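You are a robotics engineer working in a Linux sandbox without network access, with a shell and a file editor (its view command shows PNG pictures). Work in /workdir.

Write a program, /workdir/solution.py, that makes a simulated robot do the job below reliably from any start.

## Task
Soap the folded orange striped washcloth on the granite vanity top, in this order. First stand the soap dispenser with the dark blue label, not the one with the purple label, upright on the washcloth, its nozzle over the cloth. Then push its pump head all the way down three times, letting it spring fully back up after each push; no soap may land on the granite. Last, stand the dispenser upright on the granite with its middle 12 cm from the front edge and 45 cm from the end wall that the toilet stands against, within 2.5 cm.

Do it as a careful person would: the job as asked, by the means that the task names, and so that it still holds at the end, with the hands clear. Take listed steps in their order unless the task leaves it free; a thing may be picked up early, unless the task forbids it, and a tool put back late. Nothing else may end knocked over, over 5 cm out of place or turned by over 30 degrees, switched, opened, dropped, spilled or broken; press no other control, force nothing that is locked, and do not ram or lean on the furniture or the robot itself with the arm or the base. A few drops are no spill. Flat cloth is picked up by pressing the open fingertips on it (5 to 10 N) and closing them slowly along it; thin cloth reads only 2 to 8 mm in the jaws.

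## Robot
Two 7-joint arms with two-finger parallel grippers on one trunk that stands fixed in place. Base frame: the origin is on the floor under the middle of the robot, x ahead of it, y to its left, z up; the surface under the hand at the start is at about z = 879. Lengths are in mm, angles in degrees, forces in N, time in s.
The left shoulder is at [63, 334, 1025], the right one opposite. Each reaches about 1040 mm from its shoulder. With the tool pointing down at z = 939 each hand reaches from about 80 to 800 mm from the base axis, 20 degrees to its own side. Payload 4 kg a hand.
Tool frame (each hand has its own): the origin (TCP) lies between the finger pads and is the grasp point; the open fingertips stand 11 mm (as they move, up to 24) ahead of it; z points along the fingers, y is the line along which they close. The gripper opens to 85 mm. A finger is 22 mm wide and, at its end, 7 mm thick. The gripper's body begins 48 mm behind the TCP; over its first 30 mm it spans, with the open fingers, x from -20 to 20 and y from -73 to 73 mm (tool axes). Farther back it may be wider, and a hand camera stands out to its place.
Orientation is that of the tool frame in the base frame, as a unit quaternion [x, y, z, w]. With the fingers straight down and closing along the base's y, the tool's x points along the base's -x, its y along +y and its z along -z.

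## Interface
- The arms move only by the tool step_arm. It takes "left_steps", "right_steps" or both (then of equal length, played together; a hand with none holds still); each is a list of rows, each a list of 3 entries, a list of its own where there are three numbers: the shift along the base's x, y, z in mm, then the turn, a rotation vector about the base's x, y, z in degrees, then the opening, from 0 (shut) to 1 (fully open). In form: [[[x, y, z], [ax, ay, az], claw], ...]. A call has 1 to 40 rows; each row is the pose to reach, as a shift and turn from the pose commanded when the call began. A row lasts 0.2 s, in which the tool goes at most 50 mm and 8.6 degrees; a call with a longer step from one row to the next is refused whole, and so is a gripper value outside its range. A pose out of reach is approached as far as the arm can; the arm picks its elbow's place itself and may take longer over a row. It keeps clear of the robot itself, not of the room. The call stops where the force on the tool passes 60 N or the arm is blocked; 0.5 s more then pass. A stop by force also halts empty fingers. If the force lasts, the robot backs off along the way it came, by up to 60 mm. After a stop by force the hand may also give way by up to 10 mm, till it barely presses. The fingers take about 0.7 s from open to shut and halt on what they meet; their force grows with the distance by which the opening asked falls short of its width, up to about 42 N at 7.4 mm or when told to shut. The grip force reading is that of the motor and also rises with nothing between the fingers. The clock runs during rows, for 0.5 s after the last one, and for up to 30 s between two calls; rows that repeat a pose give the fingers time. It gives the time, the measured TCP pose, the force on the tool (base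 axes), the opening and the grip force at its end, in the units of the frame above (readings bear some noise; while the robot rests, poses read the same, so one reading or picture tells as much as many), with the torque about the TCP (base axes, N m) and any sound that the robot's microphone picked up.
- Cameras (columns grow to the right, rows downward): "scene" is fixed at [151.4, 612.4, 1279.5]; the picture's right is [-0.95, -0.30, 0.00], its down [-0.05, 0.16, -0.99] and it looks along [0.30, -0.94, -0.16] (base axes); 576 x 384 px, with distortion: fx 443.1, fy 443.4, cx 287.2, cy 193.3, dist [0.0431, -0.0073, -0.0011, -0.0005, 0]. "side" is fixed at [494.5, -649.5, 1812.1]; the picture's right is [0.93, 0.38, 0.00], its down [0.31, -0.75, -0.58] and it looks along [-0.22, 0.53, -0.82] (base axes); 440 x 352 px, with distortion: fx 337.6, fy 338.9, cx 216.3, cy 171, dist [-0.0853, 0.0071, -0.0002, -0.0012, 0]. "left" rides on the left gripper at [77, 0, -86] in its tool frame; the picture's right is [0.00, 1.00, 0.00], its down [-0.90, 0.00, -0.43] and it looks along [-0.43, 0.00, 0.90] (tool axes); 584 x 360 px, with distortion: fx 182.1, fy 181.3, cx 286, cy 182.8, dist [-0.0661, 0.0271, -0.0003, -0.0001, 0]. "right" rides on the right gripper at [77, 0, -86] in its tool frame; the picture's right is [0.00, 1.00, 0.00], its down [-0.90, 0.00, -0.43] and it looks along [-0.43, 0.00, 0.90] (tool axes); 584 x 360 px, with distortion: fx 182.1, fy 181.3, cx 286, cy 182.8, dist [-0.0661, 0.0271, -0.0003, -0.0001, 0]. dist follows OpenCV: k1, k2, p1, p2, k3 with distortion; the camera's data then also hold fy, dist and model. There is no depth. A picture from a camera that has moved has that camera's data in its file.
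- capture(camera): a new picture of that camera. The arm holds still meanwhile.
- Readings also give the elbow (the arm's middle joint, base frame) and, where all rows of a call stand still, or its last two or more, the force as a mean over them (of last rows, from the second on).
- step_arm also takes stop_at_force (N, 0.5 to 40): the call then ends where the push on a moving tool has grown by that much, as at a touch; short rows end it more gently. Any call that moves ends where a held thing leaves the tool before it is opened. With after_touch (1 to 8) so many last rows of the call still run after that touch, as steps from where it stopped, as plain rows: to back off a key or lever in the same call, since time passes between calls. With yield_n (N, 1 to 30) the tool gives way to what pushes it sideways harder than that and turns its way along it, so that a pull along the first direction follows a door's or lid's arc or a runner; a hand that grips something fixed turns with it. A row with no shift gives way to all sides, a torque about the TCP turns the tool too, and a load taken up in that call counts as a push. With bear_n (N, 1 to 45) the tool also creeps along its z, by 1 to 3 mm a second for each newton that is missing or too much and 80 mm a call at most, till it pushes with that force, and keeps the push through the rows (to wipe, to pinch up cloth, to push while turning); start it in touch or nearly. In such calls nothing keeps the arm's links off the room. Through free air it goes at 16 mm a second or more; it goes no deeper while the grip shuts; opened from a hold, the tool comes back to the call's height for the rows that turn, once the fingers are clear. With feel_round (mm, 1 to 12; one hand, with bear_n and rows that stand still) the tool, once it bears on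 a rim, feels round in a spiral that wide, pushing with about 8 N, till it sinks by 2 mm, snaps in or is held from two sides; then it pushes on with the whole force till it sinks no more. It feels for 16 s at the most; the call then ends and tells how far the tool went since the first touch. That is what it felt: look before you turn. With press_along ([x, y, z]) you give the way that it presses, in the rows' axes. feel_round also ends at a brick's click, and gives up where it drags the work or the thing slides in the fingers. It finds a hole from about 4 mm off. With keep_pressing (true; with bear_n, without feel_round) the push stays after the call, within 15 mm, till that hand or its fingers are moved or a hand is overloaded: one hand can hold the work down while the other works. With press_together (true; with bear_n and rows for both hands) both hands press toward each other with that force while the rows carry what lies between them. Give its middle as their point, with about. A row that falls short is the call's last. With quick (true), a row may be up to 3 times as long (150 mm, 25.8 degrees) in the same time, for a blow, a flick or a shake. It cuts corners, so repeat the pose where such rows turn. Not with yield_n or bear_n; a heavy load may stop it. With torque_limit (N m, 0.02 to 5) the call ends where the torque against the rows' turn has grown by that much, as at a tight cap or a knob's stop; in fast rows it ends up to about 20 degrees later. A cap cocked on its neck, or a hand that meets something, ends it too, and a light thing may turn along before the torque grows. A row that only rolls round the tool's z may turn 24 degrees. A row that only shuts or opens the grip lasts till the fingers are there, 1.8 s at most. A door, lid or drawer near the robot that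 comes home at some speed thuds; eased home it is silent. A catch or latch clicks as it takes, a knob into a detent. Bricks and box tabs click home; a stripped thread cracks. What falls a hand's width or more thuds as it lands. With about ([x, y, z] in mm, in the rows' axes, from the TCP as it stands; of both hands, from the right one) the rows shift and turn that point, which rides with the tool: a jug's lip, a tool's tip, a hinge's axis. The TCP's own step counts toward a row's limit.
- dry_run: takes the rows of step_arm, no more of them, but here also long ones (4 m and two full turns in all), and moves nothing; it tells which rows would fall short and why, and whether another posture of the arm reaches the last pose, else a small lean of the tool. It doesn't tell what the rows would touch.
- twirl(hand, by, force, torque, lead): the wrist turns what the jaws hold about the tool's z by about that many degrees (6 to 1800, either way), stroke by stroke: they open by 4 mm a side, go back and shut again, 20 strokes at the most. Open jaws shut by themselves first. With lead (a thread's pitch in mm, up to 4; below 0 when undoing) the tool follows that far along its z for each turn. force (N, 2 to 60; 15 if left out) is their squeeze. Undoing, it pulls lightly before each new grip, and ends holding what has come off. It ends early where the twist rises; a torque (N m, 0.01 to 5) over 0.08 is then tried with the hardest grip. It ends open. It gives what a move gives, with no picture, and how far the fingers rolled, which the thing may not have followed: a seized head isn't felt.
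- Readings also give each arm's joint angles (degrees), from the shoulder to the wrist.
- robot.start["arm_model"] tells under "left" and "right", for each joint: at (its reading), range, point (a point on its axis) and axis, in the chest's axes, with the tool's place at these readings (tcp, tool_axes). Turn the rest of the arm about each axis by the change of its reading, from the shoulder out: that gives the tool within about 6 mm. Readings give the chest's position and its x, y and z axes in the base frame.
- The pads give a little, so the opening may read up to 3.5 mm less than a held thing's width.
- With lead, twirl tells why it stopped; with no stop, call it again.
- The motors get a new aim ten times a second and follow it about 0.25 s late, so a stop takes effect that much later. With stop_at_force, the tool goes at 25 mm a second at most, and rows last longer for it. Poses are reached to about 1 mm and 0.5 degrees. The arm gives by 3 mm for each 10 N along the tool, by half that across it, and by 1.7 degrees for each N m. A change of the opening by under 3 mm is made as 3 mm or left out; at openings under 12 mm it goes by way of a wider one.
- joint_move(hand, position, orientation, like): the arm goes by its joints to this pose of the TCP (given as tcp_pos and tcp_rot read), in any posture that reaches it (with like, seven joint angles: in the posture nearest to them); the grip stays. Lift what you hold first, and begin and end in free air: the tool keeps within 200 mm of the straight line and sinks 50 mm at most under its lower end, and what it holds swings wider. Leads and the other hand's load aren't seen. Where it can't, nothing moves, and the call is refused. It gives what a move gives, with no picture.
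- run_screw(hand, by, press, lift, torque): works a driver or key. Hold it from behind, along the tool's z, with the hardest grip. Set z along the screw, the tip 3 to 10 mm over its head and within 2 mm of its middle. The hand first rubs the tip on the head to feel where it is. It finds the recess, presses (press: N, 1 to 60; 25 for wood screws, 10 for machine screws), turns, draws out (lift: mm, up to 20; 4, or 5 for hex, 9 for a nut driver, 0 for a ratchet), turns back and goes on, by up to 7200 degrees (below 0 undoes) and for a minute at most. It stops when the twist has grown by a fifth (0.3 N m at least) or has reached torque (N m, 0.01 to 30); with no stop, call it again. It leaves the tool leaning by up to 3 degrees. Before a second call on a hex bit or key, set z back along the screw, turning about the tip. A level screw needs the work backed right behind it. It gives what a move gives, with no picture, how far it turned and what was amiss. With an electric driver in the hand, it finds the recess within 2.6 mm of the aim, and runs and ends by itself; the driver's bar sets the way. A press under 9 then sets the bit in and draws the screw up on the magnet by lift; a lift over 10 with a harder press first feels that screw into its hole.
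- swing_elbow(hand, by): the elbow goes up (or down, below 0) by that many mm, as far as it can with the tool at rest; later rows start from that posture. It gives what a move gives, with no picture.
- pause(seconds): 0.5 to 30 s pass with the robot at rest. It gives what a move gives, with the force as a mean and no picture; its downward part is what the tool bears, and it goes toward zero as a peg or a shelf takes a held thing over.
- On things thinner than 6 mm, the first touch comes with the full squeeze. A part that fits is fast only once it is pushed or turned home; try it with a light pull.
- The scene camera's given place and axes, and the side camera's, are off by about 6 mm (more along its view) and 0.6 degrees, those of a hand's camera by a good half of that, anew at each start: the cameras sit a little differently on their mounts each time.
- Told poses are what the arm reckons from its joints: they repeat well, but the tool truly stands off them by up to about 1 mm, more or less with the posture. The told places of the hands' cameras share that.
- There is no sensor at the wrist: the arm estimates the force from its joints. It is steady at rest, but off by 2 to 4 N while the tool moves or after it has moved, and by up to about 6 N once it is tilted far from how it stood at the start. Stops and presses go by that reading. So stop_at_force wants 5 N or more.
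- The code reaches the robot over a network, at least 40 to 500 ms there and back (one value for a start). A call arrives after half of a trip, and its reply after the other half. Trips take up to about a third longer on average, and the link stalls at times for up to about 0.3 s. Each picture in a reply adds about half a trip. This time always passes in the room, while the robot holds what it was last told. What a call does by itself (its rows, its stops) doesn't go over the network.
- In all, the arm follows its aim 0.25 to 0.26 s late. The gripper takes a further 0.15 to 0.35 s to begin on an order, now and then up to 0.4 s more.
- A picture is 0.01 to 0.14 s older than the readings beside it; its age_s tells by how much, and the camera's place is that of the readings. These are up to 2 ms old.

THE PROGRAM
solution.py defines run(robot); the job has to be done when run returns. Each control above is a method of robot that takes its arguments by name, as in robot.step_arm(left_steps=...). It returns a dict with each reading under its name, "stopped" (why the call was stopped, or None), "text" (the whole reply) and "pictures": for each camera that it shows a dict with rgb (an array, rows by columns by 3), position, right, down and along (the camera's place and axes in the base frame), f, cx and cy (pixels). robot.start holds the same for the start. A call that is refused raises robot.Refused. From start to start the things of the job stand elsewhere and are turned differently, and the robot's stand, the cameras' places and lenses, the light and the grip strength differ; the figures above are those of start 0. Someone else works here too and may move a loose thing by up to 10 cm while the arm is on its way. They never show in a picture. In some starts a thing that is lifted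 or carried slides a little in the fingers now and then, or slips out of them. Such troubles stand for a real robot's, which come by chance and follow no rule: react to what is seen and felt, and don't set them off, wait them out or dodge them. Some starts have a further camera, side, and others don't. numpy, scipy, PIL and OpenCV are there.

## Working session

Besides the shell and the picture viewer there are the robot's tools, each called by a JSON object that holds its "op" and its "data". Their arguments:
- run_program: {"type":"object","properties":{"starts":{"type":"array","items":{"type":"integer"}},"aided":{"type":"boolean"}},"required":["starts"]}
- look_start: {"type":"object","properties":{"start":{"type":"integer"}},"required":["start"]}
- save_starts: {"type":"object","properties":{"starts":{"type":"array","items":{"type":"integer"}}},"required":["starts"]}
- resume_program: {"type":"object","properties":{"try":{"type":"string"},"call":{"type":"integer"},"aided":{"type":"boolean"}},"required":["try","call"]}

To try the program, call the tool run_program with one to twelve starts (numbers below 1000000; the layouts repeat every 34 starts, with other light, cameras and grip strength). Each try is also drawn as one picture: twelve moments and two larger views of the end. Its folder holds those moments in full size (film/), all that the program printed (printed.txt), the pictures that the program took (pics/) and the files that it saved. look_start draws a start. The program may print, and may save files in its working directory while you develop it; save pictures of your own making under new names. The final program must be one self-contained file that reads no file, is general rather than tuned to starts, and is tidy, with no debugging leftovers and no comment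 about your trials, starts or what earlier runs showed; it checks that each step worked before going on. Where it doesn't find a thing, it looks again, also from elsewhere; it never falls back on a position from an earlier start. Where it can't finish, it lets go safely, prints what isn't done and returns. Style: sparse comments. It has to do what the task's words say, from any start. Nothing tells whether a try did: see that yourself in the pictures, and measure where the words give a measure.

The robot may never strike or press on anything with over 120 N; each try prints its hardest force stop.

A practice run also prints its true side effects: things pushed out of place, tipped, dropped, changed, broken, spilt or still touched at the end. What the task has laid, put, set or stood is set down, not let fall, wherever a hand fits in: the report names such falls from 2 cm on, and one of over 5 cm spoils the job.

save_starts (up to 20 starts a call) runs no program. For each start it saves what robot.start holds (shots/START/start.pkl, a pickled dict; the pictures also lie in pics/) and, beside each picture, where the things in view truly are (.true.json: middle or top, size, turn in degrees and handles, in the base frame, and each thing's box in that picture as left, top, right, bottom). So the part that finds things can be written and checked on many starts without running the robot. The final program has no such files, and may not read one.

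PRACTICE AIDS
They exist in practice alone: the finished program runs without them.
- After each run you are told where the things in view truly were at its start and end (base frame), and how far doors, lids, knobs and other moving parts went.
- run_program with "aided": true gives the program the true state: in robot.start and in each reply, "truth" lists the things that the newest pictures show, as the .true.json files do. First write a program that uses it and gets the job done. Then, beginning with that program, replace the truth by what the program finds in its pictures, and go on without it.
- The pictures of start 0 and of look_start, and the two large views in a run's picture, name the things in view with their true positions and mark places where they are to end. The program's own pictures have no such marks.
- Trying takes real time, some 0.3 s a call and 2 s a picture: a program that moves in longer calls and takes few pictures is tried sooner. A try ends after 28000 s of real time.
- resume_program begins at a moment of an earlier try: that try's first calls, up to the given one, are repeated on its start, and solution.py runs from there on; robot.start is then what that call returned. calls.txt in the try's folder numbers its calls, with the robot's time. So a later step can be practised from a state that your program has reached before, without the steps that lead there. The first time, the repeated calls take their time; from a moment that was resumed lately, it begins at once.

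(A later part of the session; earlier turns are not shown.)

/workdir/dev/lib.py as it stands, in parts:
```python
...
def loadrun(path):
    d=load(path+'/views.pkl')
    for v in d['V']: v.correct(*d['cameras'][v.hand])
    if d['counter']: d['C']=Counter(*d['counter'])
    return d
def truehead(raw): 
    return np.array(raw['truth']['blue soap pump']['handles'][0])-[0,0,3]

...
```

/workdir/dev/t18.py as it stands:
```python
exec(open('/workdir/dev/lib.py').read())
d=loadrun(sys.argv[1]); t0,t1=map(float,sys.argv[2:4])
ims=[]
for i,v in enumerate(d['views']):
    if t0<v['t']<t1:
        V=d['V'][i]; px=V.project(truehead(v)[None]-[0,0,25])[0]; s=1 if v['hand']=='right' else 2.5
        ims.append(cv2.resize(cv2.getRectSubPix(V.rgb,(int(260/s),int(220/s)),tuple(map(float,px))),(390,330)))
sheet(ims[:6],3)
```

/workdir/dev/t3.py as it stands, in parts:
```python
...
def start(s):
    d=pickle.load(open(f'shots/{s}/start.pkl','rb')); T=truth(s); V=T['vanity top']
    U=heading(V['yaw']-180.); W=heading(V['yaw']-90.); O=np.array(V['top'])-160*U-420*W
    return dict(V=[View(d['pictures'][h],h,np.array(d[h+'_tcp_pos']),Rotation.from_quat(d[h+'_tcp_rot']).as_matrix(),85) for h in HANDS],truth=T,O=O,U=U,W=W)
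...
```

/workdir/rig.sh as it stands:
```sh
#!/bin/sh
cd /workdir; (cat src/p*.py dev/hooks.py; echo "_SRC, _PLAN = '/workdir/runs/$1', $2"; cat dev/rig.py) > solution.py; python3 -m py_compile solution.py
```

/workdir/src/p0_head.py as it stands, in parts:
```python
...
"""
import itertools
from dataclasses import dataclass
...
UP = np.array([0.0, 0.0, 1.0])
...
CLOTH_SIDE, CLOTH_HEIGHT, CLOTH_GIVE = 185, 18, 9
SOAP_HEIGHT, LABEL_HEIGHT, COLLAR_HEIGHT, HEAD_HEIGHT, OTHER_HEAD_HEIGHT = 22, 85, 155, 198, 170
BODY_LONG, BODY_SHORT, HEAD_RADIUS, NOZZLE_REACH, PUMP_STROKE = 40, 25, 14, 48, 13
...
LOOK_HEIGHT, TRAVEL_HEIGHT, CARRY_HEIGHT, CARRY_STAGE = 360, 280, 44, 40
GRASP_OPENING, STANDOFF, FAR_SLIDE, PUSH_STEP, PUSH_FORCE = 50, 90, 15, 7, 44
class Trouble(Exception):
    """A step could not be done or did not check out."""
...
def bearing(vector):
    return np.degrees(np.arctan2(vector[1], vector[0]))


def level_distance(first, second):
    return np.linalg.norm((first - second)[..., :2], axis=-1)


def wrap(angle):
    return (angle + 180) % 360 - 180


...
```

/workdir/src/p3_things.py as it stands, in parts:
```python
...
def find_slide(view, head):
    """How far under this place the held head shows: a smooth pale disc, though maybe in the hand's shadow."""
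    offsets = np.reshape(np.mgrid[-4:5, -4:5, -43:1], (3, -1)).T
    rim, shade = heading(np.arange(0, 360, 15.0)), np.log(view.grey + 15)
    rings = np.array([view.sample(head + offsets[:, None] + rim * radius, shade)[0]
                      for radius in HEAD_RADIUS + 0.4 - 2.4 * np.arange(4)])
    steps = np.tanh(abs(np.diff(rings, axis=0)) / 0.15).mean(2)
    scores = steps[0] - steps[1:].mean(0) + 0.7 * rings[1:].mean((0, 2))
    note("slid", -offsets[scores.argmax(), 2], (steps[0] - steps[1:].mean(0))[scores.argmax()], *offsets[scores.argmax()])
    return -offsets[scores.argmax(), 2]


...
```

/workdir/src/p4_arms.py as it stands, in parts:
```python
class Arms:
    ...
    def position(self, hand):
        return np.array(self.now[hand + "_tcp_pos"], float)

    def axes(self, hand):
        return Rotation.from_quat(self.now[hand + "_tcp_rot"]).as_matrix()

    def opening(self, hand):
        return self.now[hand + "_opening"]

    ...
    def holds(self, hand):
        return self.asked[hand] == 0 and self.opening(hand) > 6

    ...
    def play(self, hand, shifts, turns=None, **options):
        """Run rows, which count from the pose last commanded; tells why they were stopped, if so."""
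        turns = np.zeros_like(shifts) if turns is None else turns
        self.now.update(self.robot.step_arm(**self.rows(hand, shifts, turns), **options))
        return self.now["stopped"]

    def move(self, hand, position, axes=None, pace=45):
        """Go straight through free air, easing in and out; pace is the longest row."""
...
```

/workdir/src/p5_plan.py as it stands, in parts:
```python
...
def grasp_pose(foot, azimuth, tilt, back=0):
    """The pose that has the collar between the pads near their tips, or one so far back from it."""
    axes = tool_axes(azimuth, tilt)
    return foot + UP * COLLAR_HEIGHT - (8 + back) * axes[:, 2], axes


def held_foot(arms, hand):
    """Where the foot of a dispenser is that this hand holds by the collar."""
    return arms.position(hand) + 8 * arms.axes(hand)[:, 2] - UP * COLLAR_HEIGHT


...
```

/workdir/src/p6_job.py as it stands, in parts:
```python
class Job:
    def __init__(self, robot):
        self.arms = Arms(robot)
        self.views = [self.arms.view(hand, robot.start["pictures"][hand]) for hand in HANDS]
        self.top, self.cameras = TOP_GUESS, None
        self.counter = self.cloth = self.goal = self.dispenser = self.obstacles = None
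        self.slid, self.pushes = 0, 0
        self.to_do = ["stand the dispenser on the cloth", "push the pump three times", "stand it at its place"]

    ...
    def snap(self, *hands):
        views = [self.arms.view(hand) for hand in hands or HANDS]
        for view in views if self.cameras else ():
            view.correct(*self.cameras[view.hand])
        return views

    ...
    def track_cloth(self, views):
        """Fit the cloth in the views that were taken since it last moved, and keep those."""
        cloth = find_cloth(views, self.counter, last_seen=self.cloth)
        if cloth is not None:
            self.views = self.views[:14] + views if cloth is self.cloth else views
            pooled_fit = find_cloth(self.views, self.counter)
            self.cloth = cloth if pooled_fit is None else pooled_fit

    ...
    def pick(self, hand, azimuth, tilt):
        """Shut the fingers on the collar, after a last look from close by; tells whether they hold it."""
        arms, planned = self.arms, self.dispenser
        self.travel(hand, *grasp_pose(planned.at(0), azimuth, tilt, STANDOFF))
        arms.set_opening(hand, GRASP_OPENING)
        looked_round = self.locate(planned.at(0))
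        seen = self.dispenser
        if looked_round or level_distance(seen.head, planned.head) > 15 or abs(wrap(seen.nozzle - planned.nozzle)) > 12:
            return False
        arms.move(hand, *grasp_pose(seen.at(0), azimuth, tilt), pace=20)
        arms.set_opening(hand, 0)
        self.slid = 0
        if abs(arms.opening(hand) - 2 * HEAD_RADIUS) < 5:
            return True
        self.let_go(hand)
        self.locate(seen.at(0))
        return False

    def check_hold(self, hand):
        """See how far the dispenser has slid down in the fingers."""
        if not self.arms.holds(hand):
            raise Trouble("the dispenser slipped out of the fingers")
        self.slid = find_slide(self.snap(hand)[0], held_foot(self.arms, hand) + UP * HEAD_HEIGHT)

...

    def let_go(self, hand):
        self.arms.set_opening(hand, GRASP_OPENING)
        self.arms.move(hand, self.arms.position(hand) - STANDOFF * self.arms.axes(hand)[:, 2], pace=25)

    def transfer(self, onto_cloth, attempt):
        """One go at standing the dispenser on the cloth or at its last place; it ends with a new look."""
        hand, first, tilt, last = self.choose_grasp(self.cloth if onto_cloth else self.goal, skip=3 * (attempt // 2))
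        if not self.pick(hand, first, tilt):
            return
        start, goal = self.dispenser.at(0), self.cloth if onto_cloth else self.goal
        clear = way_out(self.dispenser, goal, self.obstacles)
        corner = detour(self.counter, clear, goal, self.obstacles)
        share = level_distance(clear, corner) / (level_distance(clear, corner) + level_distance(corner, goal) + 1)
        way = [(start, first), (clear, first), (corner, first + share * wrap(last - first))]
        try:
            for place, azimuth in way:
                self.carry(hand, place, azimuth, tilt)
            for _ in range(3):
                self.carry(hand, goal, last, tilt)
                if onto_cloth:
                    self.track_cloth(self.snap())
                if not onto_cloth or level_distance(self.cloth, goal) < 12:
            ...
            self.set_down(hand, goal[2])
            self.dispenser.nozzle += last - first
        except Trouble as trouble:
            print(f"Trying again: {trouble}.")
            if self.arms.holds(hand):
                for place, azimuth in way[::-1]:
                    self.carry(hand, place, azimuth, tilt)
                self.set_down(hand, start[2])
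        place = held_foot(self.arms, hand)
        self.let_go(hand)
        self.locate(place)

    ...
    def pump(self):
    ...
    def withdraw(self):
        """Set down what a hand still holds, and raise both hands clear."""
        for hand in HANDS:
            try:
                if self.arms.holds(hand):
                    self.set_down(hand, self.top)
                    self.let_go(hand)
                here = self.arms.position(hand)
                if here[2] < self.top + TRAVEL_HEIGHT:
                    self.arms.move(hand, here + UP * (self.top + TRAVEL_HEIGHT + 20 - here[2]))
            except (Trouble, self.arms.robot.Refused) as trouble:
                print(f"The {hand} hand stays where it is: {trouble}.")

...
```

```bash
cd /workdir && grep -v 'capture\|^   head\|^   soap\|^   cloth\|^   nozzle\|check_hold' runs/026_start207/log.txt | cut -c1-120 | sed 's/step_arm //; s/ q=\[[^]]*\]*//' | sed -n '/> pick/,/let_go/p' | tail -28; python3 dev/t18.py runs/026_start207 279 289
```

```text
!! loosened
   slid 16 0.36 4 4 -16 true 26.5
22 right t=282.1 p=[836.2, -8.6, 1099.5] F=[2.9, 0.9, 1.4] o=15.8/38.6 
!! slide [-1.0, -0.0, -0.0, -360.0, 0.0]
   slid 16 0.40 4 4 -16 true 26.9
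24 right t=283.4 p=[864.6, -33.1, 1100.5] F=[3.5, -0.2, -0.3] o=15.8/39.1 
   slid 3 0.38 4 2 -3 true 26.9
> carry ['right', [955.0, -106.0, 879.0], 14.0, 55] 
26 right t=284.8 p=[892.7, -58.0, 1088.2] F=[2.7, 0.5, 0.9] o=15.5/38.6 
   slid 3 0.41 4 2 -3 true 26.6
28 right t=286.3 p=[920.2, -82.7, 1086.1] F=[2.4, -1.1, 1.1] o=15.5/39.1 
   slid 1 0.32 4 -1 -1 true 26.5
30 right t=287.6 p=[948.0, -108.1, 1085.2] F=[1.5, -1.4, 1.2] o=8.2/2.2 
   released [989.0, -97.0, 964.0] -161.00 40
!! moved blue soap bottle [19.0, 3.0, -8.0] yaw -161.0>-158.0 tilt 53
   slid 3 0.16 4 -4 -3 true 51.6
> set_down ['right', 879.0] 
32 right t=288.2 p=[947.7, -108.1, 1085.4] F=[1.5, -1.9, 1.5] o=0.0/31.4  the h
!! ['stopped in row 1 (right hand): the held thing left the tool; the commanded pose is now the measured one']
!! moved blue soap bottle [106.0, 12.0, -39.0] yaw -158.0>-67.0 tilt 91
> let_go ['right'] 
> pick ['right', 10.0, 80] 
40 right t=294.8 p=[876.1, -126.7, 1159.6] F=[1.2, -2.1, 0.8] o=50.2/0.0 
41 right t=297.4 p=[977.6, -180.7, 1161.7] F=[2.9, 0.4, 0.0] o=50.2/0.1 
42 right t=299.6 p=[975.4, -178.4, 1058.0] F=[0.8, -1.6, 0.6] o=50.2/0.1 
> locate [[1072.0, -164.0, 886.0]] 
   ERR head -86.46 -112.99 192.93 nozzle -96.00 cloth 0.94 2.44
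> choose_grasp [[955.0, -106.0, 879.0]] {'skip': 3}
```

View /workdir/pics/a.png

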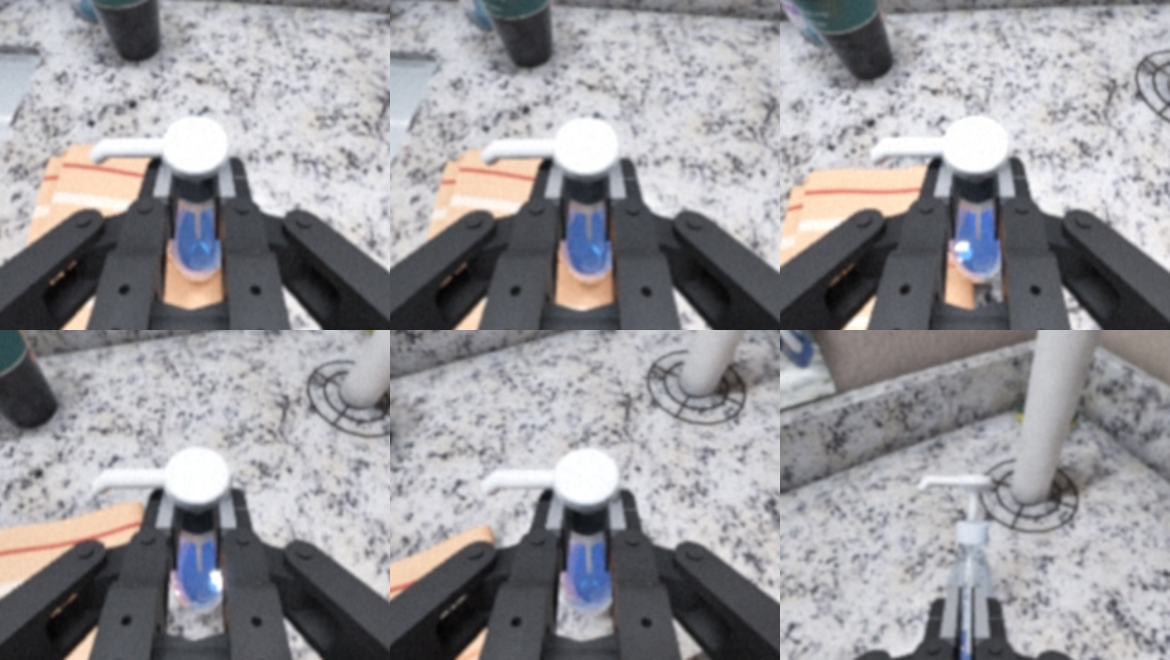

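```bash
cd /workdir && python3 - <<'E'
p='src/p6_job.py'; s=open(p).read()
s=s.replace('self.slid, self.pushes = 0, 0','self.width, self.slid, self.pushes = 0, 0, 0')
s=s.replace('''        self.slid = 0
        if abs(arms.opening(hand) - 2 * HEAD_RADIUS) < 5:''','''        self.width, self.slid = arms.opening(hand), 0
        if abs(self.width - 2 * HEAD_RADIUS) < 5:''')
a=s.index('    def check_hold('); b=s.index('    def let_go(')
s=s[:a]+'''    def grips_firmly(self, hand):
        return self.arms.holds(hand) and self.arms.opening(hand) > self.width - 1.3

    def check_hold(self, hand):
        """See how far the dispenser has slid down; a failing hold is borne only over the cloth's edge."""
        foot = held_foot(self.arms, hand)
        over_edge = abs(level_distance(foot, self.cloth) - 0.6 * CLOTH_SIDE) < BODY_LONG + 10
        if not (self.grips_firmly(hand) or self.arms.holds(hand) and over_edge):
            raise Trouble("the dispenser slipped in the fingers")
        self.slid = find_slide(self.snap(hand)[0], foot + UP * HEAD_HEIGHT)

    def carry(self, hand, foot, azimuth, tilt):
        """Take the held dispenser to low over this place, in short stages that make up for any slide."""
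        here, turn = held_foot(self.arms, hand), wrap(azimuth - 90 - bearing(self.arms.axes(hand)[:, 1]))
        for left in np.linspace(1, 0, 2 + int(level_distance(here, foot) / CARRY_STAGE))[1:]:
            place = (foot + left * (here - foot)) * [1, 1, 0] + UP * (self.top + CARRY_HEIGHT)
            for _ in range(3):
                before = self.slid
                self.arms.move(hand, *grasp_pose(place + UP * before, azimuth - left * turn, tilt), pace=20)
                self.check_hold(hand)
                if self.slid < before + 6:
                    break

    def set_down(self, hand, surface):
        """Lower the held dispenser till it bears on the surface, at about this height."""
        arms = self.arms
        if self.slid > FAR_SLIDE and self.grips_firmly(hand):
            # It hangs by its head now, so bearing down would work the pump.
            arms.move(hand, arms.position(hand) - UP * (held_foot(arms, hand)[2] - self.slid - surface), pace=4)
            return
        for _ in range(4):
            before = held_foot(arms, hand)[2]
            depths = np.arange(3, max(before - surface, 0) + 16, 3)[:40]
            stopped, height = arms.play(hand, -depths[:, None] * UP, stop_at_force=7), held_foot(arms, hand)[2]
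            if not arms.holds(hand) or stopped and (height < surface + self.slid + 5 or height > before - 3):
                return
            if not stopped:
                break
        raise Trouble("the dispenser did not come to stand")

'''+s[b:]
a=s.index('        way = [(start, first)'); b=s.index('        place = held_foot(self.arms, hand)\n        self.let_go')
s=s[:a]+'''        passed = []
        try:
            for stop in ((start, first), (clear, first), (corner, first + share * wrap(last - first))):
                self.carry(hand, *stop, tilt)
                passed.append(stop)
            for _ in range(3):
                self.carry(hand, goal, last, tilt)
                if onto_cloth:
                    self.track_cloth(self.snap())
                if not onto_cloth or level_distance(self.cloth, goal) < 12:
                    break
                goal = self.cloth
            self.set_down(hand, goal[2])
        except Trouble as trouble:
            print(f"Trying again: {trouble}.")
            for stop in passed[::-1] if self.grips_firmly(hand) else ():
                self.carry(hand, *stop, tilt)
            if self.arms.holds(hand):
                self.set_down(hand, start[2] if self.grips_firmly(hand) else self.top)
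        self.dispenser.nozzle += wrap(bearing(self.arms.axes(hand)[:, 2]) - first)
'''+s[b:]
open(p,'w').write(s)
E
./rig.sh 019_start207 "[(False,4),(True,3),(False,6),(True,5),(False,3)]"
```

```text
(no output)
```

{"op": "resume_program", "data": {"try": "runs/019_start207", "call": 110, "aided": true}}

```text
start 207: the program ran to its end; ended at 347 s after 91 calls; force stops 0; side effects: soap blue pump is still touched; picture: runs/027_start207/film.png
truly, at the start (base frame, mm): blue soap bottle middle [770.0, 251.0, 961.0], turned -100.0 degrees; orange washcloth middle [783.0, 44.0, 890.0], its own corners [[775.0, 180.0, 882.0], [761.0, 171.0, 887.0], [759.0, 173.0, 893.0], [787.0, 169.0, 897.0]], 27% lying open; blue soap pump middle [762.0, 253.0, 1072.0], slid to -0.0 (shut 0.0, open 13.0); vanity top top [1004.0, -99.0, 879.0], turned -135.0 degrees; wipes tub lid middle [304.0, 696.0, 1094.0], turned to -0.0 degrees (shut 0.0, open 120.0); bathroom spray trigger middle [442.0, 680.0, 1087.0], turned to -0.0 degrees (shut 0.0, open 22.0); wipes tub middle [305.0, 697.0, 984.0], turned -35.0 degrees; glass spray trigger middle [493.0, 796.0, 1115.0], turned to -0.0 degrees (shut 0.0, open 22.0); bathroom spray middle [433.0, 716.0, 1009.0], turned 15.0 degrees; glass spray middle [477.0, 830.0, 1023.0], turned 25.0 degrees
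truly, at the end (base frame, mm): blue soap bottle middle [799.0, 22.0, 990.0], turned 136.0 degrees; orange washcloth middle [783.0, 44.0, 890.0], its own corners [[775.0, 180.0, 882.0], [761.0, 171.0, 887.0], [760.0, 173.0, 893.0], [787.0, 168.0, 897.0]], 27% lying open; blue soap pump middle [814.0, 20.0, 1100.0], slid to -0.0 (shut 0.0, open 13.0); vanity top top [1004.0, -99.0, 879.0], turned -135.0 degrees; lilac soap pump middle [923.0, 398.0, 1044.0], slid to -0.0 (shut 0.0, open 13.0); tall plastic cup middle [948.0, 275.0, 963.0], turned -80.0 degrees; cold faucet handle middle [788.0, 523.0, 944.0], turned to 0.0 degrees (shut 0.0, open 75.0); sink drain lift rod middle [766.0, 591.0, 951.0], slid to -0.0 (shut 0.0, open 24.0); lilac soap bottle middle [930.0, 399.0, 947.0], turned -85.0 degrees; hot faucet handle middle [698.0, 613.0, 944.0], turned to 0.0 degrees (shut 0.0, open 75.0)
truly, parts that move: blue soap pump slides from 0 (shut) to 13 (open) mm: -0 at the start, -0 to 4 on the way, -0 at the end; wipes tub lid turns from 0 (shut) to 120 (open) degrees: -0 at the start, -0 to -0 on the way, -0 at the end; bathroom spray trigger turns from 0 (shut) to 22 (open) degrees: -0 at the start, -0 to -0 on the way, -0 at the end; glass spray trigger turns from 0 (shut) to 22 (open) degrees: -0 at the start, -0 to -0 on the way, -0 at the end; lilac soap pump slides from 0 (shut) to 13 (open) mm: -0 at the start, -0 to -0 on the way, -0 at the end; cold faucet handle turns from 0 (shut) to 75 (open) degrees: 0 at the start, 0 to 0 on the way, 0 at the end; sink drain lift rod slides from 0 (shut) to 24 (open) mm: -0 at the start, -0 to -0 on the way, -0 at the end; hot faucet handle turns from 0 (shut) to 75 (open) degrees: 0 at the start, 0 to 0 on the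 way, 0 at the end
Trying again: the dispenser slipped in the fingers.
Trying again: the right hand did not get where it was sent (out of reach).
.py", line 1054, in g
    r = f(self, *a, **k)
  File "solution.py", line 834, in carry
    self.arms.move(hand, *grasp_pose(place + UP * before, azimuth - left * turn, tilt), pace=20)
    ~~~~~~~~~~~~~~^^^^^^^^^^^^^^^^^^^^^^^^^^^^^^^^^^^^^^^^^^^^^^^^^^^^^^^^^^^^^^^^^^^^^^^^^^^^^^
  File "solution.py", line 528, in move
    raise Trouble(f"the {hand} hand did not get where it was sent ({stopped or 'out of reach'})")
<run_path>.Trouble: the right hand did not get where it was sent (out of reach)

t=0 == onto False at 4
t=275 slide [-0.0, 0.0, 0.0, 3.0, 0.0]
t=282 loosened
t=295 moved blue soap bottle [6.0, 8.0, -2.0] yaw 130.0>130.0 tilt 1
t=320 == onto True at 3
t=336 loosened
t=337 slide [6.0, 11.0, -3.0, 0.0, -3.0]
t=346 slide [-6.0, 14.0, 4.0, -1.0, 6.0]
t=347 slide [-3.0, -3.0, -4.0, -1.0, -2.0]
```

```bash
cd /workdir && grep -E -A4 '^!! loosened|^> set_down|^   grasp' $(ls -d runs/*_start207 | tail -1)/log.txt | grep -E 'loosened|slid|released|grasp r|grasp l|set_down| o=2| o=1| o=7' | cut -c1-110 | sed 's/step_arm //; s/ q=\[[^]]*\]*//' | head -50
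```

```text
   grasp right 67.93 55 14.33
!! loosened
   slid 11 0.35 3 4 -11 true 25.8
22 right t=282.6 p=[836.9, -7.9, 1094.4] F=[1.2, -0.4, -0.7] o=15.2/38.9
> set_down ['right', 881.0] 
31 right t=290.6 p=[920.3, -83.4, 1068.8] F=[2.5, -2.5, -0.4] o=14.5/38.6
32 right t=292.2 p=[919.9, -83.6, 1068.9] F=[2.8, -2.4, 0.7] o=13.9/38.5
   grasp right 17.69 55 14.33
> set_down ['right', 879.0] 
55 right t=316.7 p=[947.8, -107.4, 1041.3] F=[1.3, -2.2, 1.2] o=26.7/38.7
   released [952.0, -102.0, 961.0] 126.00 0
   grasp right 14.55 55 27.84
!! loosened
   slid 43 0.42 -4 -4 -43 true 43.7
76 right t=337.2 p=[917.4, -79.2, 1126.1] F=[2.2, -1.9, -1.3] o=26.4/39.1
```

```bash
cd /workdir && grep -v 'capture\|^   head\|^   soap\|^   cloth\|^   nozzle\|check_hold' runs/027_start207/log.txt | cut -c1-150 | sed 's/step_arm //' | tail -22; grep PUMP runs/027_start207/log.txt | cut -c1-170
```

```text
   rel -4.04 -9.33 -121.30 112.35 5.00
!! loosened
   slid 43 0.42 -4 -4 -43 true 43.7
76 right t=337.2 p=[917.4, -79.2, 1126.1] F=[2.2, -1.9, -1.3] o=26.4/39.1 q=[5, 55, -39, 37, 44, 41, -16] 
!! slide [6.0, 11.0, -3.0, 0.0, -3.0]
   slid 43 0.34 -4 -4 -43 true 46.5
78 right t=338.5 p=[889.0, -56.9, 1127.1] F=[2.5, -0.8, -0.6] o=26.4/39.1 q=[6, 51, -38, 44, 45, 38, -20] 
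   slid 43 0.34 -4 -4 -43 true 45.5
80 right t=340.0 p=[862.1, -30.8, 1128.1] F=[2.7, -0.8, -1.2] o=26.4/39.0 q=[6, 48, -38, 50, 45, 36, -22] 
   slid 43 0.30 -4 -4 -43 true 45.5
> carry ['right', [784.0, 46.0, 899.0], 28.0, 55] 
82 right t=341.3 p=[834.1, -5.8, 1127.0] F=[1.6, -1.7, -1.5] o=26.4/38.2 q=[8, 45, -36, 55, 45, 34, -25] 
   slid 43 0.30 -4 -3 -43 true 45.4
84 right t=342.7 p=[806.0, 18.2, 1127.9] F=[2.5, -1.5, 1.3] o=26.4/39.1 q=[8, 43, -38, 60, 47, 32, -28] 
   slid 3 0.33 1 3 -3 true 46.3
86 right t=344.4 p=[780.0, 42.2, 1096.9] F=[4.3, -2.4, 7.4] o=26.4/38.9 q=[12, 40, -31, 69, 52, 23, -36]  PUMP 1.6
> carry ['right', [868.0, -28.0, 890.0], 21.0, 55] 
87 right t=345.6 p=[804.1, 23.2, 1092.2] F=[-0.1, 0.7, 12.4] o=26.7/39.0 q=[8, 44, -35, 65, 48, 26, -31]  PUMP 4.0
!! slide [-6.0, 14.0, 4.0, -1.0, 6.0]
   slid 43 0.36 -4 -4 -43 true 40.6
89 right t=347.0 p=[808.9, 14.0, 1112.3] F=[2.7, 0.3, -1.0] o=26.7/39.1 q=[9, 44, -36, 60, 47, 32, -28]  PUMP -0.0
!! slide [-3.0, -3.0, -4.0, -1.0, -2.0]
86 step_arm right t=344.4 p=[780.0, 42.2, 1096.9] F=[4.3, -2.4, 7.4] o=26.4/38.9 q=[12, 40, -31, 69, 52, 23, -36]  PUMP 1.6
87 step_arm right t=345.6 p=[804.1, 23.2, 1092.2] F=[-0.1, 0.7, 12.4] o=26.7/39.0 q=[8, 44, -35, 65, 48, 26, -31]  PUMP 4.0
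89 step_arm right t=347.0 p=[808.9, 14.0, 1112.3] F=[2.7, 0.3, -1.0] o=26.7/39.1 q=[9, 44, -36, 60, 47, 32, -28]  PUMP -0.0
```

```bash
cd /workdir && python3 - <<'E'
p='src/p6_job.py'; s=open(p).read()
s=s.replace('self.slid = find_slide(self.snap(hand)[0], foot + UP * HEAD_HEIGHT)','self.slid = max(self.slid - 4, find_slide(self.snap(hand)[0], foot + UP * HEAD_HEIGHT))')
s=s.replace('''    def set_down(self, hand, surface):
        """Lower the held dispenser till it bears on the surface, at about this height."""
        arms = self.arms
''','''    def set_down(self, hand):
        """Lower the held dispenser till it bears on what is under it."""
        arms = self.arms
        surface = self.cloth[2] if level_distance(held_foot(arms, hand), self.cloth) < 0.6 * CLOTH_SIDE else self.top
''')
s=s.replace('self.set_down(hand, goal[2])','self.set_down(hand)').replace('self.set_down(hand, self.top)','self.set_down(hand)')
s=s.replace('''            for stop in passed[::-1] if self.grips_firmly(hand) else ():
                self.carry(hand, *stop, tilt)
            if self.arms.holds(hand):
                self.set_down(hand, start[2] if self.grips_firmly(hand) else self.top)
''','''            with contextlib.suppress(Trouble):
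                while passed and self.grips_firmly(hand):
                    self.carry(hand, *passed.pop(), tilt)
            if self.arms.holds(hand):
                self.set_down(hand)
''')
open(p,'w').write(s)
p='src/p0_head.py'; s=open(p).read(); open(p,'w').write(s.replace('import itertools','import contextlib\nimport itertools'))
p='src/p3_things.py'; s=open(p).read(); open(p,'w').write(s.replace('np.mgrid[-4:5, -4:5, -43:1]','np.mgrid[-9:10, -9:10, -43:1]'))
E
cat > dev/t20.py <<'E'
exec(open('/workdir/dev/lib.py').read())
out={}
for r in sorted(glob.glob('runs/01[789]_*/views.pkl')+glob.glob('runs/02[2-7]_*/views.pkl')):
    r=r[:-10]; d=loadrun(r)
    for i,v in enumerate(d['views']):
        if 25.5<v['opening']<30: 
            R=Rotation.from_quat(v['rot']).as_matrix(); e=np.array(v['tcp'])+8*R[:,2]+UP*43
            t=e[2]-truehead(v)[2]; out.setdefault(r,[]).append((find_slide(d['V'][i],e),t))
for r,o in out.items():
    o=np.array(o); E=o[:,0]-o[:,1].clip(0,43); print(r,len(o),E.min().round(),E.max().round(),o[abs(E)>9].round().tolist())
E
python3 dev/t20.py
```

```text
runs/017_start105 1 -1.0 -1.0 []
runs/017_start72 1 0.0 0.0 []
runs/017_start76 1 -0.0 -0.0 []
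runs/017_start77 1 0.0 0.0 []
runs/017_start78 1 4.0 4.0 []
runs/017_start79 1 -2.0 -2.0 []
runs/017_start80 1 1.0 1.0 []
runs/017_start81 1 3.0 3.0 []
runs/018_start139 15 -0.0 4.0 []
runs/018_start78 20 0.0 33.0 [[33.0, -2.0], [33.0, -2.0]]
runs/018_start80 24 -1.0 5.0 []
runs/018_start82 23 1.0 40.0 [[43.0, 3.0]]
runs/018_start83 24 -1.0 42.0 [[42.0, -0.0]]
runs/018_start84 23 -0.0 43.0 [[43.0, -1.0], [43.0, -1.0]]
runs/019_start102 18 -0.0 3.0 []
runs/019_start103 20 0.0 3.0 []
runs/019_start104 21 -1.0 2.0 []
runs/019_start107 22 -1.0 2.0 []
runs/019_start207 21 -3.0 1.0 []
runs/019_start86 25 -1.0 42.0 [[42.0, 0.0]]
runs/022_start103 77 -1.0 5.0 []
runs/023_start207 3 -4.0 -2.0 []
runs/024_start207 3 -3.0 -1.0 []
runs/025_start207 7 -4.0 -1.0 []
runs/026_start207 3 -3.0 -3.0 []
runs/027_start207 16 -3.0 0.0 []
```

```bash
cd /workdir && ls src dev && wc -l src/*.py && cat build.sh && cat src/p3_things.py
```

```text
dev:
base.py
cam.py
e1.py
e2.py
e3.py
e4.py
e5.py
expo.py
hooks.py
lib.py
rig.py
t1.py
t10.py
t11.py
t12.py
t13.py
t14.py
t15.py
t16.py
t17.py
t18.py
t19.py
t2.py
t20.py
t3.py
t4.py
t5.py
t6.py
t7.py
t8.py
t9.py

src:
p0_head.py
p1_view.py
p2_counter.py
p3_things.py
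p4_arms.py
p5_plan.py
p6_job.py
   75 src/p0_head.py
  150 src/p1_view.py
   92 src/p2_counter.py
  142 src/p3_things.py
   93 src/p4_arms.py
  103 src/p5_plan.py
  341 src/p6_job.py
  996 total
#!/bin/sh
# dev: with hooks; final: without
cd /workdir
if [ "$1" = final ]; then cat src/p*.py | grep -v '^ *note(' > solution.py; else cat src/p*.py dev/hooks.py > solution.py; fi
python3 -m py_compile solution.py && wc -l solution.py

def pooled(views, points, rating, validity):
    """The mean of a colour rating at these points over the views that show them, and their number."""
    total, count = 0, 0
    for view in views:
        value, shown = view.sample(points, getattr(view, rating), getattr(view, validity))
        total, count = total + value * shown * view.trust, count + shown * view.trust
    return total / np.maximum(count, 1e-3), count


def find_cloth(views, counter, last_seen=None):
    """The middle of the cloth's upper face: that of the square which best fits what looks orange."""
    step = 4
    plane = counter.plane(CLOTH_HEIGHT, step)
    orange, count = pooled(views, plane, "orange", "lit")
    evidence = ndimage.grey_closing((np.minimum(orange, 0.6) / 0.3 - 1) * np.minimum(count / 0.7, 1), 5)
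    blobs, number = ndimage.label(ndimage.binary_opening(evidence > 0.3, iterations=2))
    if not number:
        return None
    largest = blobs == np.bincount(blobs[blobs > 0]).argmax()
    cv2.fillConvexPoly(evidence, cv2.convexHull(cv2.findNonZero(largest.astype(np.uint8))), 1)
    cells = np.moveaxis(np.mgrid[-160:161:step, -160:161:step], 0, -1)
    score = 0
    for angle in range(0, 90, 5):
        outside = abs(cells @ heading(np.array([angle, angle + 90]))[:, :2].T).max(2) - CLOTH_SIDE / 2
        kernel = np.tanh(-outside / 6) * (outside < 25) / (outside < 0).sum()
        score = np.maximum(score, cv2.filter2D(evidence, -1, kernel, borderType=cv2.BORDER_CONSTANT))
    note("cloth", score.max())
    if score.max() < 0.65:
        return None
    if last_seen is not None and score[level_distance(plane, last_seen) < 6].max(initial=-1) > score.max() - 0.25:
        return last_seen
    return plane[score > score.max() - 0.05].mean(0)


def find_soap(views, counter):
    """Places on the top where dark blue soap may stand, likeliest first; the other soap is teal."""
    plane = counter.plane(CLOTH_HEIGHT / 2 + SOAP_HEIGHT, 4)
    blue, count = pooled(views, plane, "blue", "open")
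    score = blur(blue * count / (count + 0.3), 4)
    peaks = (score == ndimage.maximum_filter(score, 21)) & (score > max(0.12, score.max() / 2))
    note("soap", *np.sort(score[peaks]))
    return plane[peaks][np.argsort(-score[peaks])[:3]] - UP * (CLOTH_HEIGHT / 2 + SOAP_HEIGHT)


def contrast(view, inner, outer):
    """Up to 1: how much paler each row of inner points looks than the outer points beside them."""
    (bright,), (dark,) = view.sample(inner, view.pale), view.sample(outer, view.pale)
    step = np.minimum(np.tanh((bright - dark) / 0.1), np.clip((bright - 0.6) / 0.25, 0, 1))
    return (step * (dark > 0)).mean(1).clip(0)


def fit_head(views, counter, guess, reach, rise):
    """The best fit and its score for a pump head's round white top, within reach and rise of the guess."""
    rim = heading(np.arange(0, 360, 15.0))
    centre = guess
    for step in (2, 0.5):
        sideways, upward = np.arange(-reach, reach + step, step), np.arange(-rise, rise + step, step)
        places = centre + np.reshape(np.meshgrid(sideways, sideways, upward), (3, -1)).T
        scores = np.concatenate([
            sum(view.trust ** 2 * contrast(view, part + rim * (HEAD_RADIUS - 2.5), part + rim * (HEAD_RADIUS + 2.5)) ** 3
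                for view in views)
            for part in np.array_split(places[:, None], len(places) // 20000 + 1)])
        scores *= (1 - 0.004 * abs(places[:, 2] - guess[2])) * (counter.measure(places)[:, 0] < TOP_DEPTH)
        near = (scores >= scores.max() * 0.95) & (np.linalg.norm(places - places[scores.argmax()], axis=1) < 6)
        centre, reach, rise = places[near].mean(0), 3, min(rise, 3)
    note("head", scores.max(), *centre)
    return centre, scores.max()


def find_slide(view, head):
    """How far under this place the held head shows: a smooth pale disc, though maybe in the hand's shadow."""
    offsets = np.reshape(np.mgrid[-9:10, -9:10, -43:1], (3, -1)).T
    rim, shade = heading(np.arange(0, 360, 15.0)), np.log(view.grey + 15)
    rings = np.array([view.sample(head + offsets[:, None] + rim * radius, shade)[0]
                      for radius in HEAD_RADIUS + 0.4 - 2.4 * np.arange(4)])
    steps = np.tanh(abs(np.diff(rings, axis=0)) / 0.15).mean(2)
    scores = steps[0] - steps[1:].mean(0) + 0.7 * rings[1:].mean((0, 2))
    note("slid", -offsets[scores.argmax(), 2], (steps[0] - steps[1:].mean(0))[scores.argmax()], *offsets[scores.argmax()])
    return -offsets[scores.argmax(), 2]


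def find_nozzle(views, head, expected=None):
    """The nozzle's heading: a pale bar that stands out from the head, on the side of the label."""
    angles = np.arange(0, 360, 2.0)
    out, side = heading(angles)[:, None], heading(angles + 90)[:, None]
    bar = head - UP + out * np.arange(19, 43, 3)[:, None]
    band = head - UP * (HEAD_HEIGHT - LABEL_HEIGHT) + out * (BODY_SHORT - 2) + side * np.arange(-18, 19, 6)[:, None]
    scores = 0 if expected is None else 0.25 * np.exp(-(wrap(angles - expected) / 20) ** 2)
    for view in views:
        flanks = [contrast(view, bar + sign * side * 1.5, bar + sign * side * 7.5) for sign in (-1, 1)]
        label = view.sample(band, view.blue)[0].mean(1) * (out[:, 0] @ (view.position - head) > 0)
        scores = scores + view.trust ** 2 * np.minimum(*flanks) ** 2 + 0.1 * label
    scores = ndimage.gaussian_filter1d(scores, 1, mode="wrap")
    note("nozzle", angles[scores.argmax()], scores.max(), scores[abs(wrap(angles - angles[scores.argmax()])) > 30].max())
    return angles[scores.argmax()]


@dataclass
class Dispenser:
    """A standing dispenser: the middle of its head's top and its nozzle's heading."""
    head: np.ndarray
    nozzle: float

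    def at(self, height):
        return self.head - UP * (HEAD_HEIGHT - height)

    def nozzle_points(self):
        return self.head + [heading(self.nozzle) * out - UP * down for out, down in ((20, 2), (30, 2), (40, 2), (46, 8))]


def find_dispenser(views, counter, cloth, expected):
    """The blue dispenser, if it is seen standing: its head has to show above its soap."""
    fits = [(None, 0)]
    for foot in find_soap(views, counter):
        off_cloth = level_distance(foot, cloth) / CLOTH_SIDE
        guess = foot + UP * (HEAD_HEIGHT + CLOTH_HEIGHT * (off_cloth < 0.55))
        fits.append(fit_head(views, counter, guess, 40, 20 if 0.35 < off_cloth < 0.85 else 6))
    head, score = max(fits, key=lambda fit: fit[1])
    return Dispenser(head, find_nozzle(views, head, expected and expected.nozzle)) if score > 0.4 else None


def find_obstacles(views, counter, dispenser):
    """Points of what stands round the dispenser: whatever is dark in all views, and the other dispenser."""
    found = [counter.plane(height, 30)[-1] + counter.inward * 35 for height in range(20, 400, 30)]
    standing = True
    for height in range(40, 181, 20):
        plane = counter.plane(height, 8)
        dark, count = pooled(views, plane, "dark", "open")
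        here = ndimage.binary_opening((dark > 0.8) & (count > 1.2), np.ones((2, 2))) & standing
        standing = ndimage.binary_dilation(here, iterations=2)
        found.append(plane[here & (level_distance(plane, dispenser.head) > BODY_LONG + 15)])
    beside = dispenser.head * [1, 1, 0] + UP * (counter.origin[2] + OTHER_HEAD_HEIGHT)
    head, score = fit_head(views, counter, beside, 200, 0)
    if score > 0.2 * len(views) and level_distance(head, dispenser.head) > 2 * BODY_SHORT:
        other = Dispenser(head, find_nozzle(views, head))
        ring = heading(np.arange(0, 360, 30.0))
        body = Rotation.from_euler("z", other.nozzle, degrees=True).apply(ring * [BODY_SHORT, BODY_LONG, 0])
        found += [other.nozzle_points() + 4 * UP, head + ring * HEAD_RADIUS, head - 40 * UP + ring * HEAD_RADIUS,
                  head - 80 * UP + body, head - 120 * UP + body]
    return np.concatenate(found)
```

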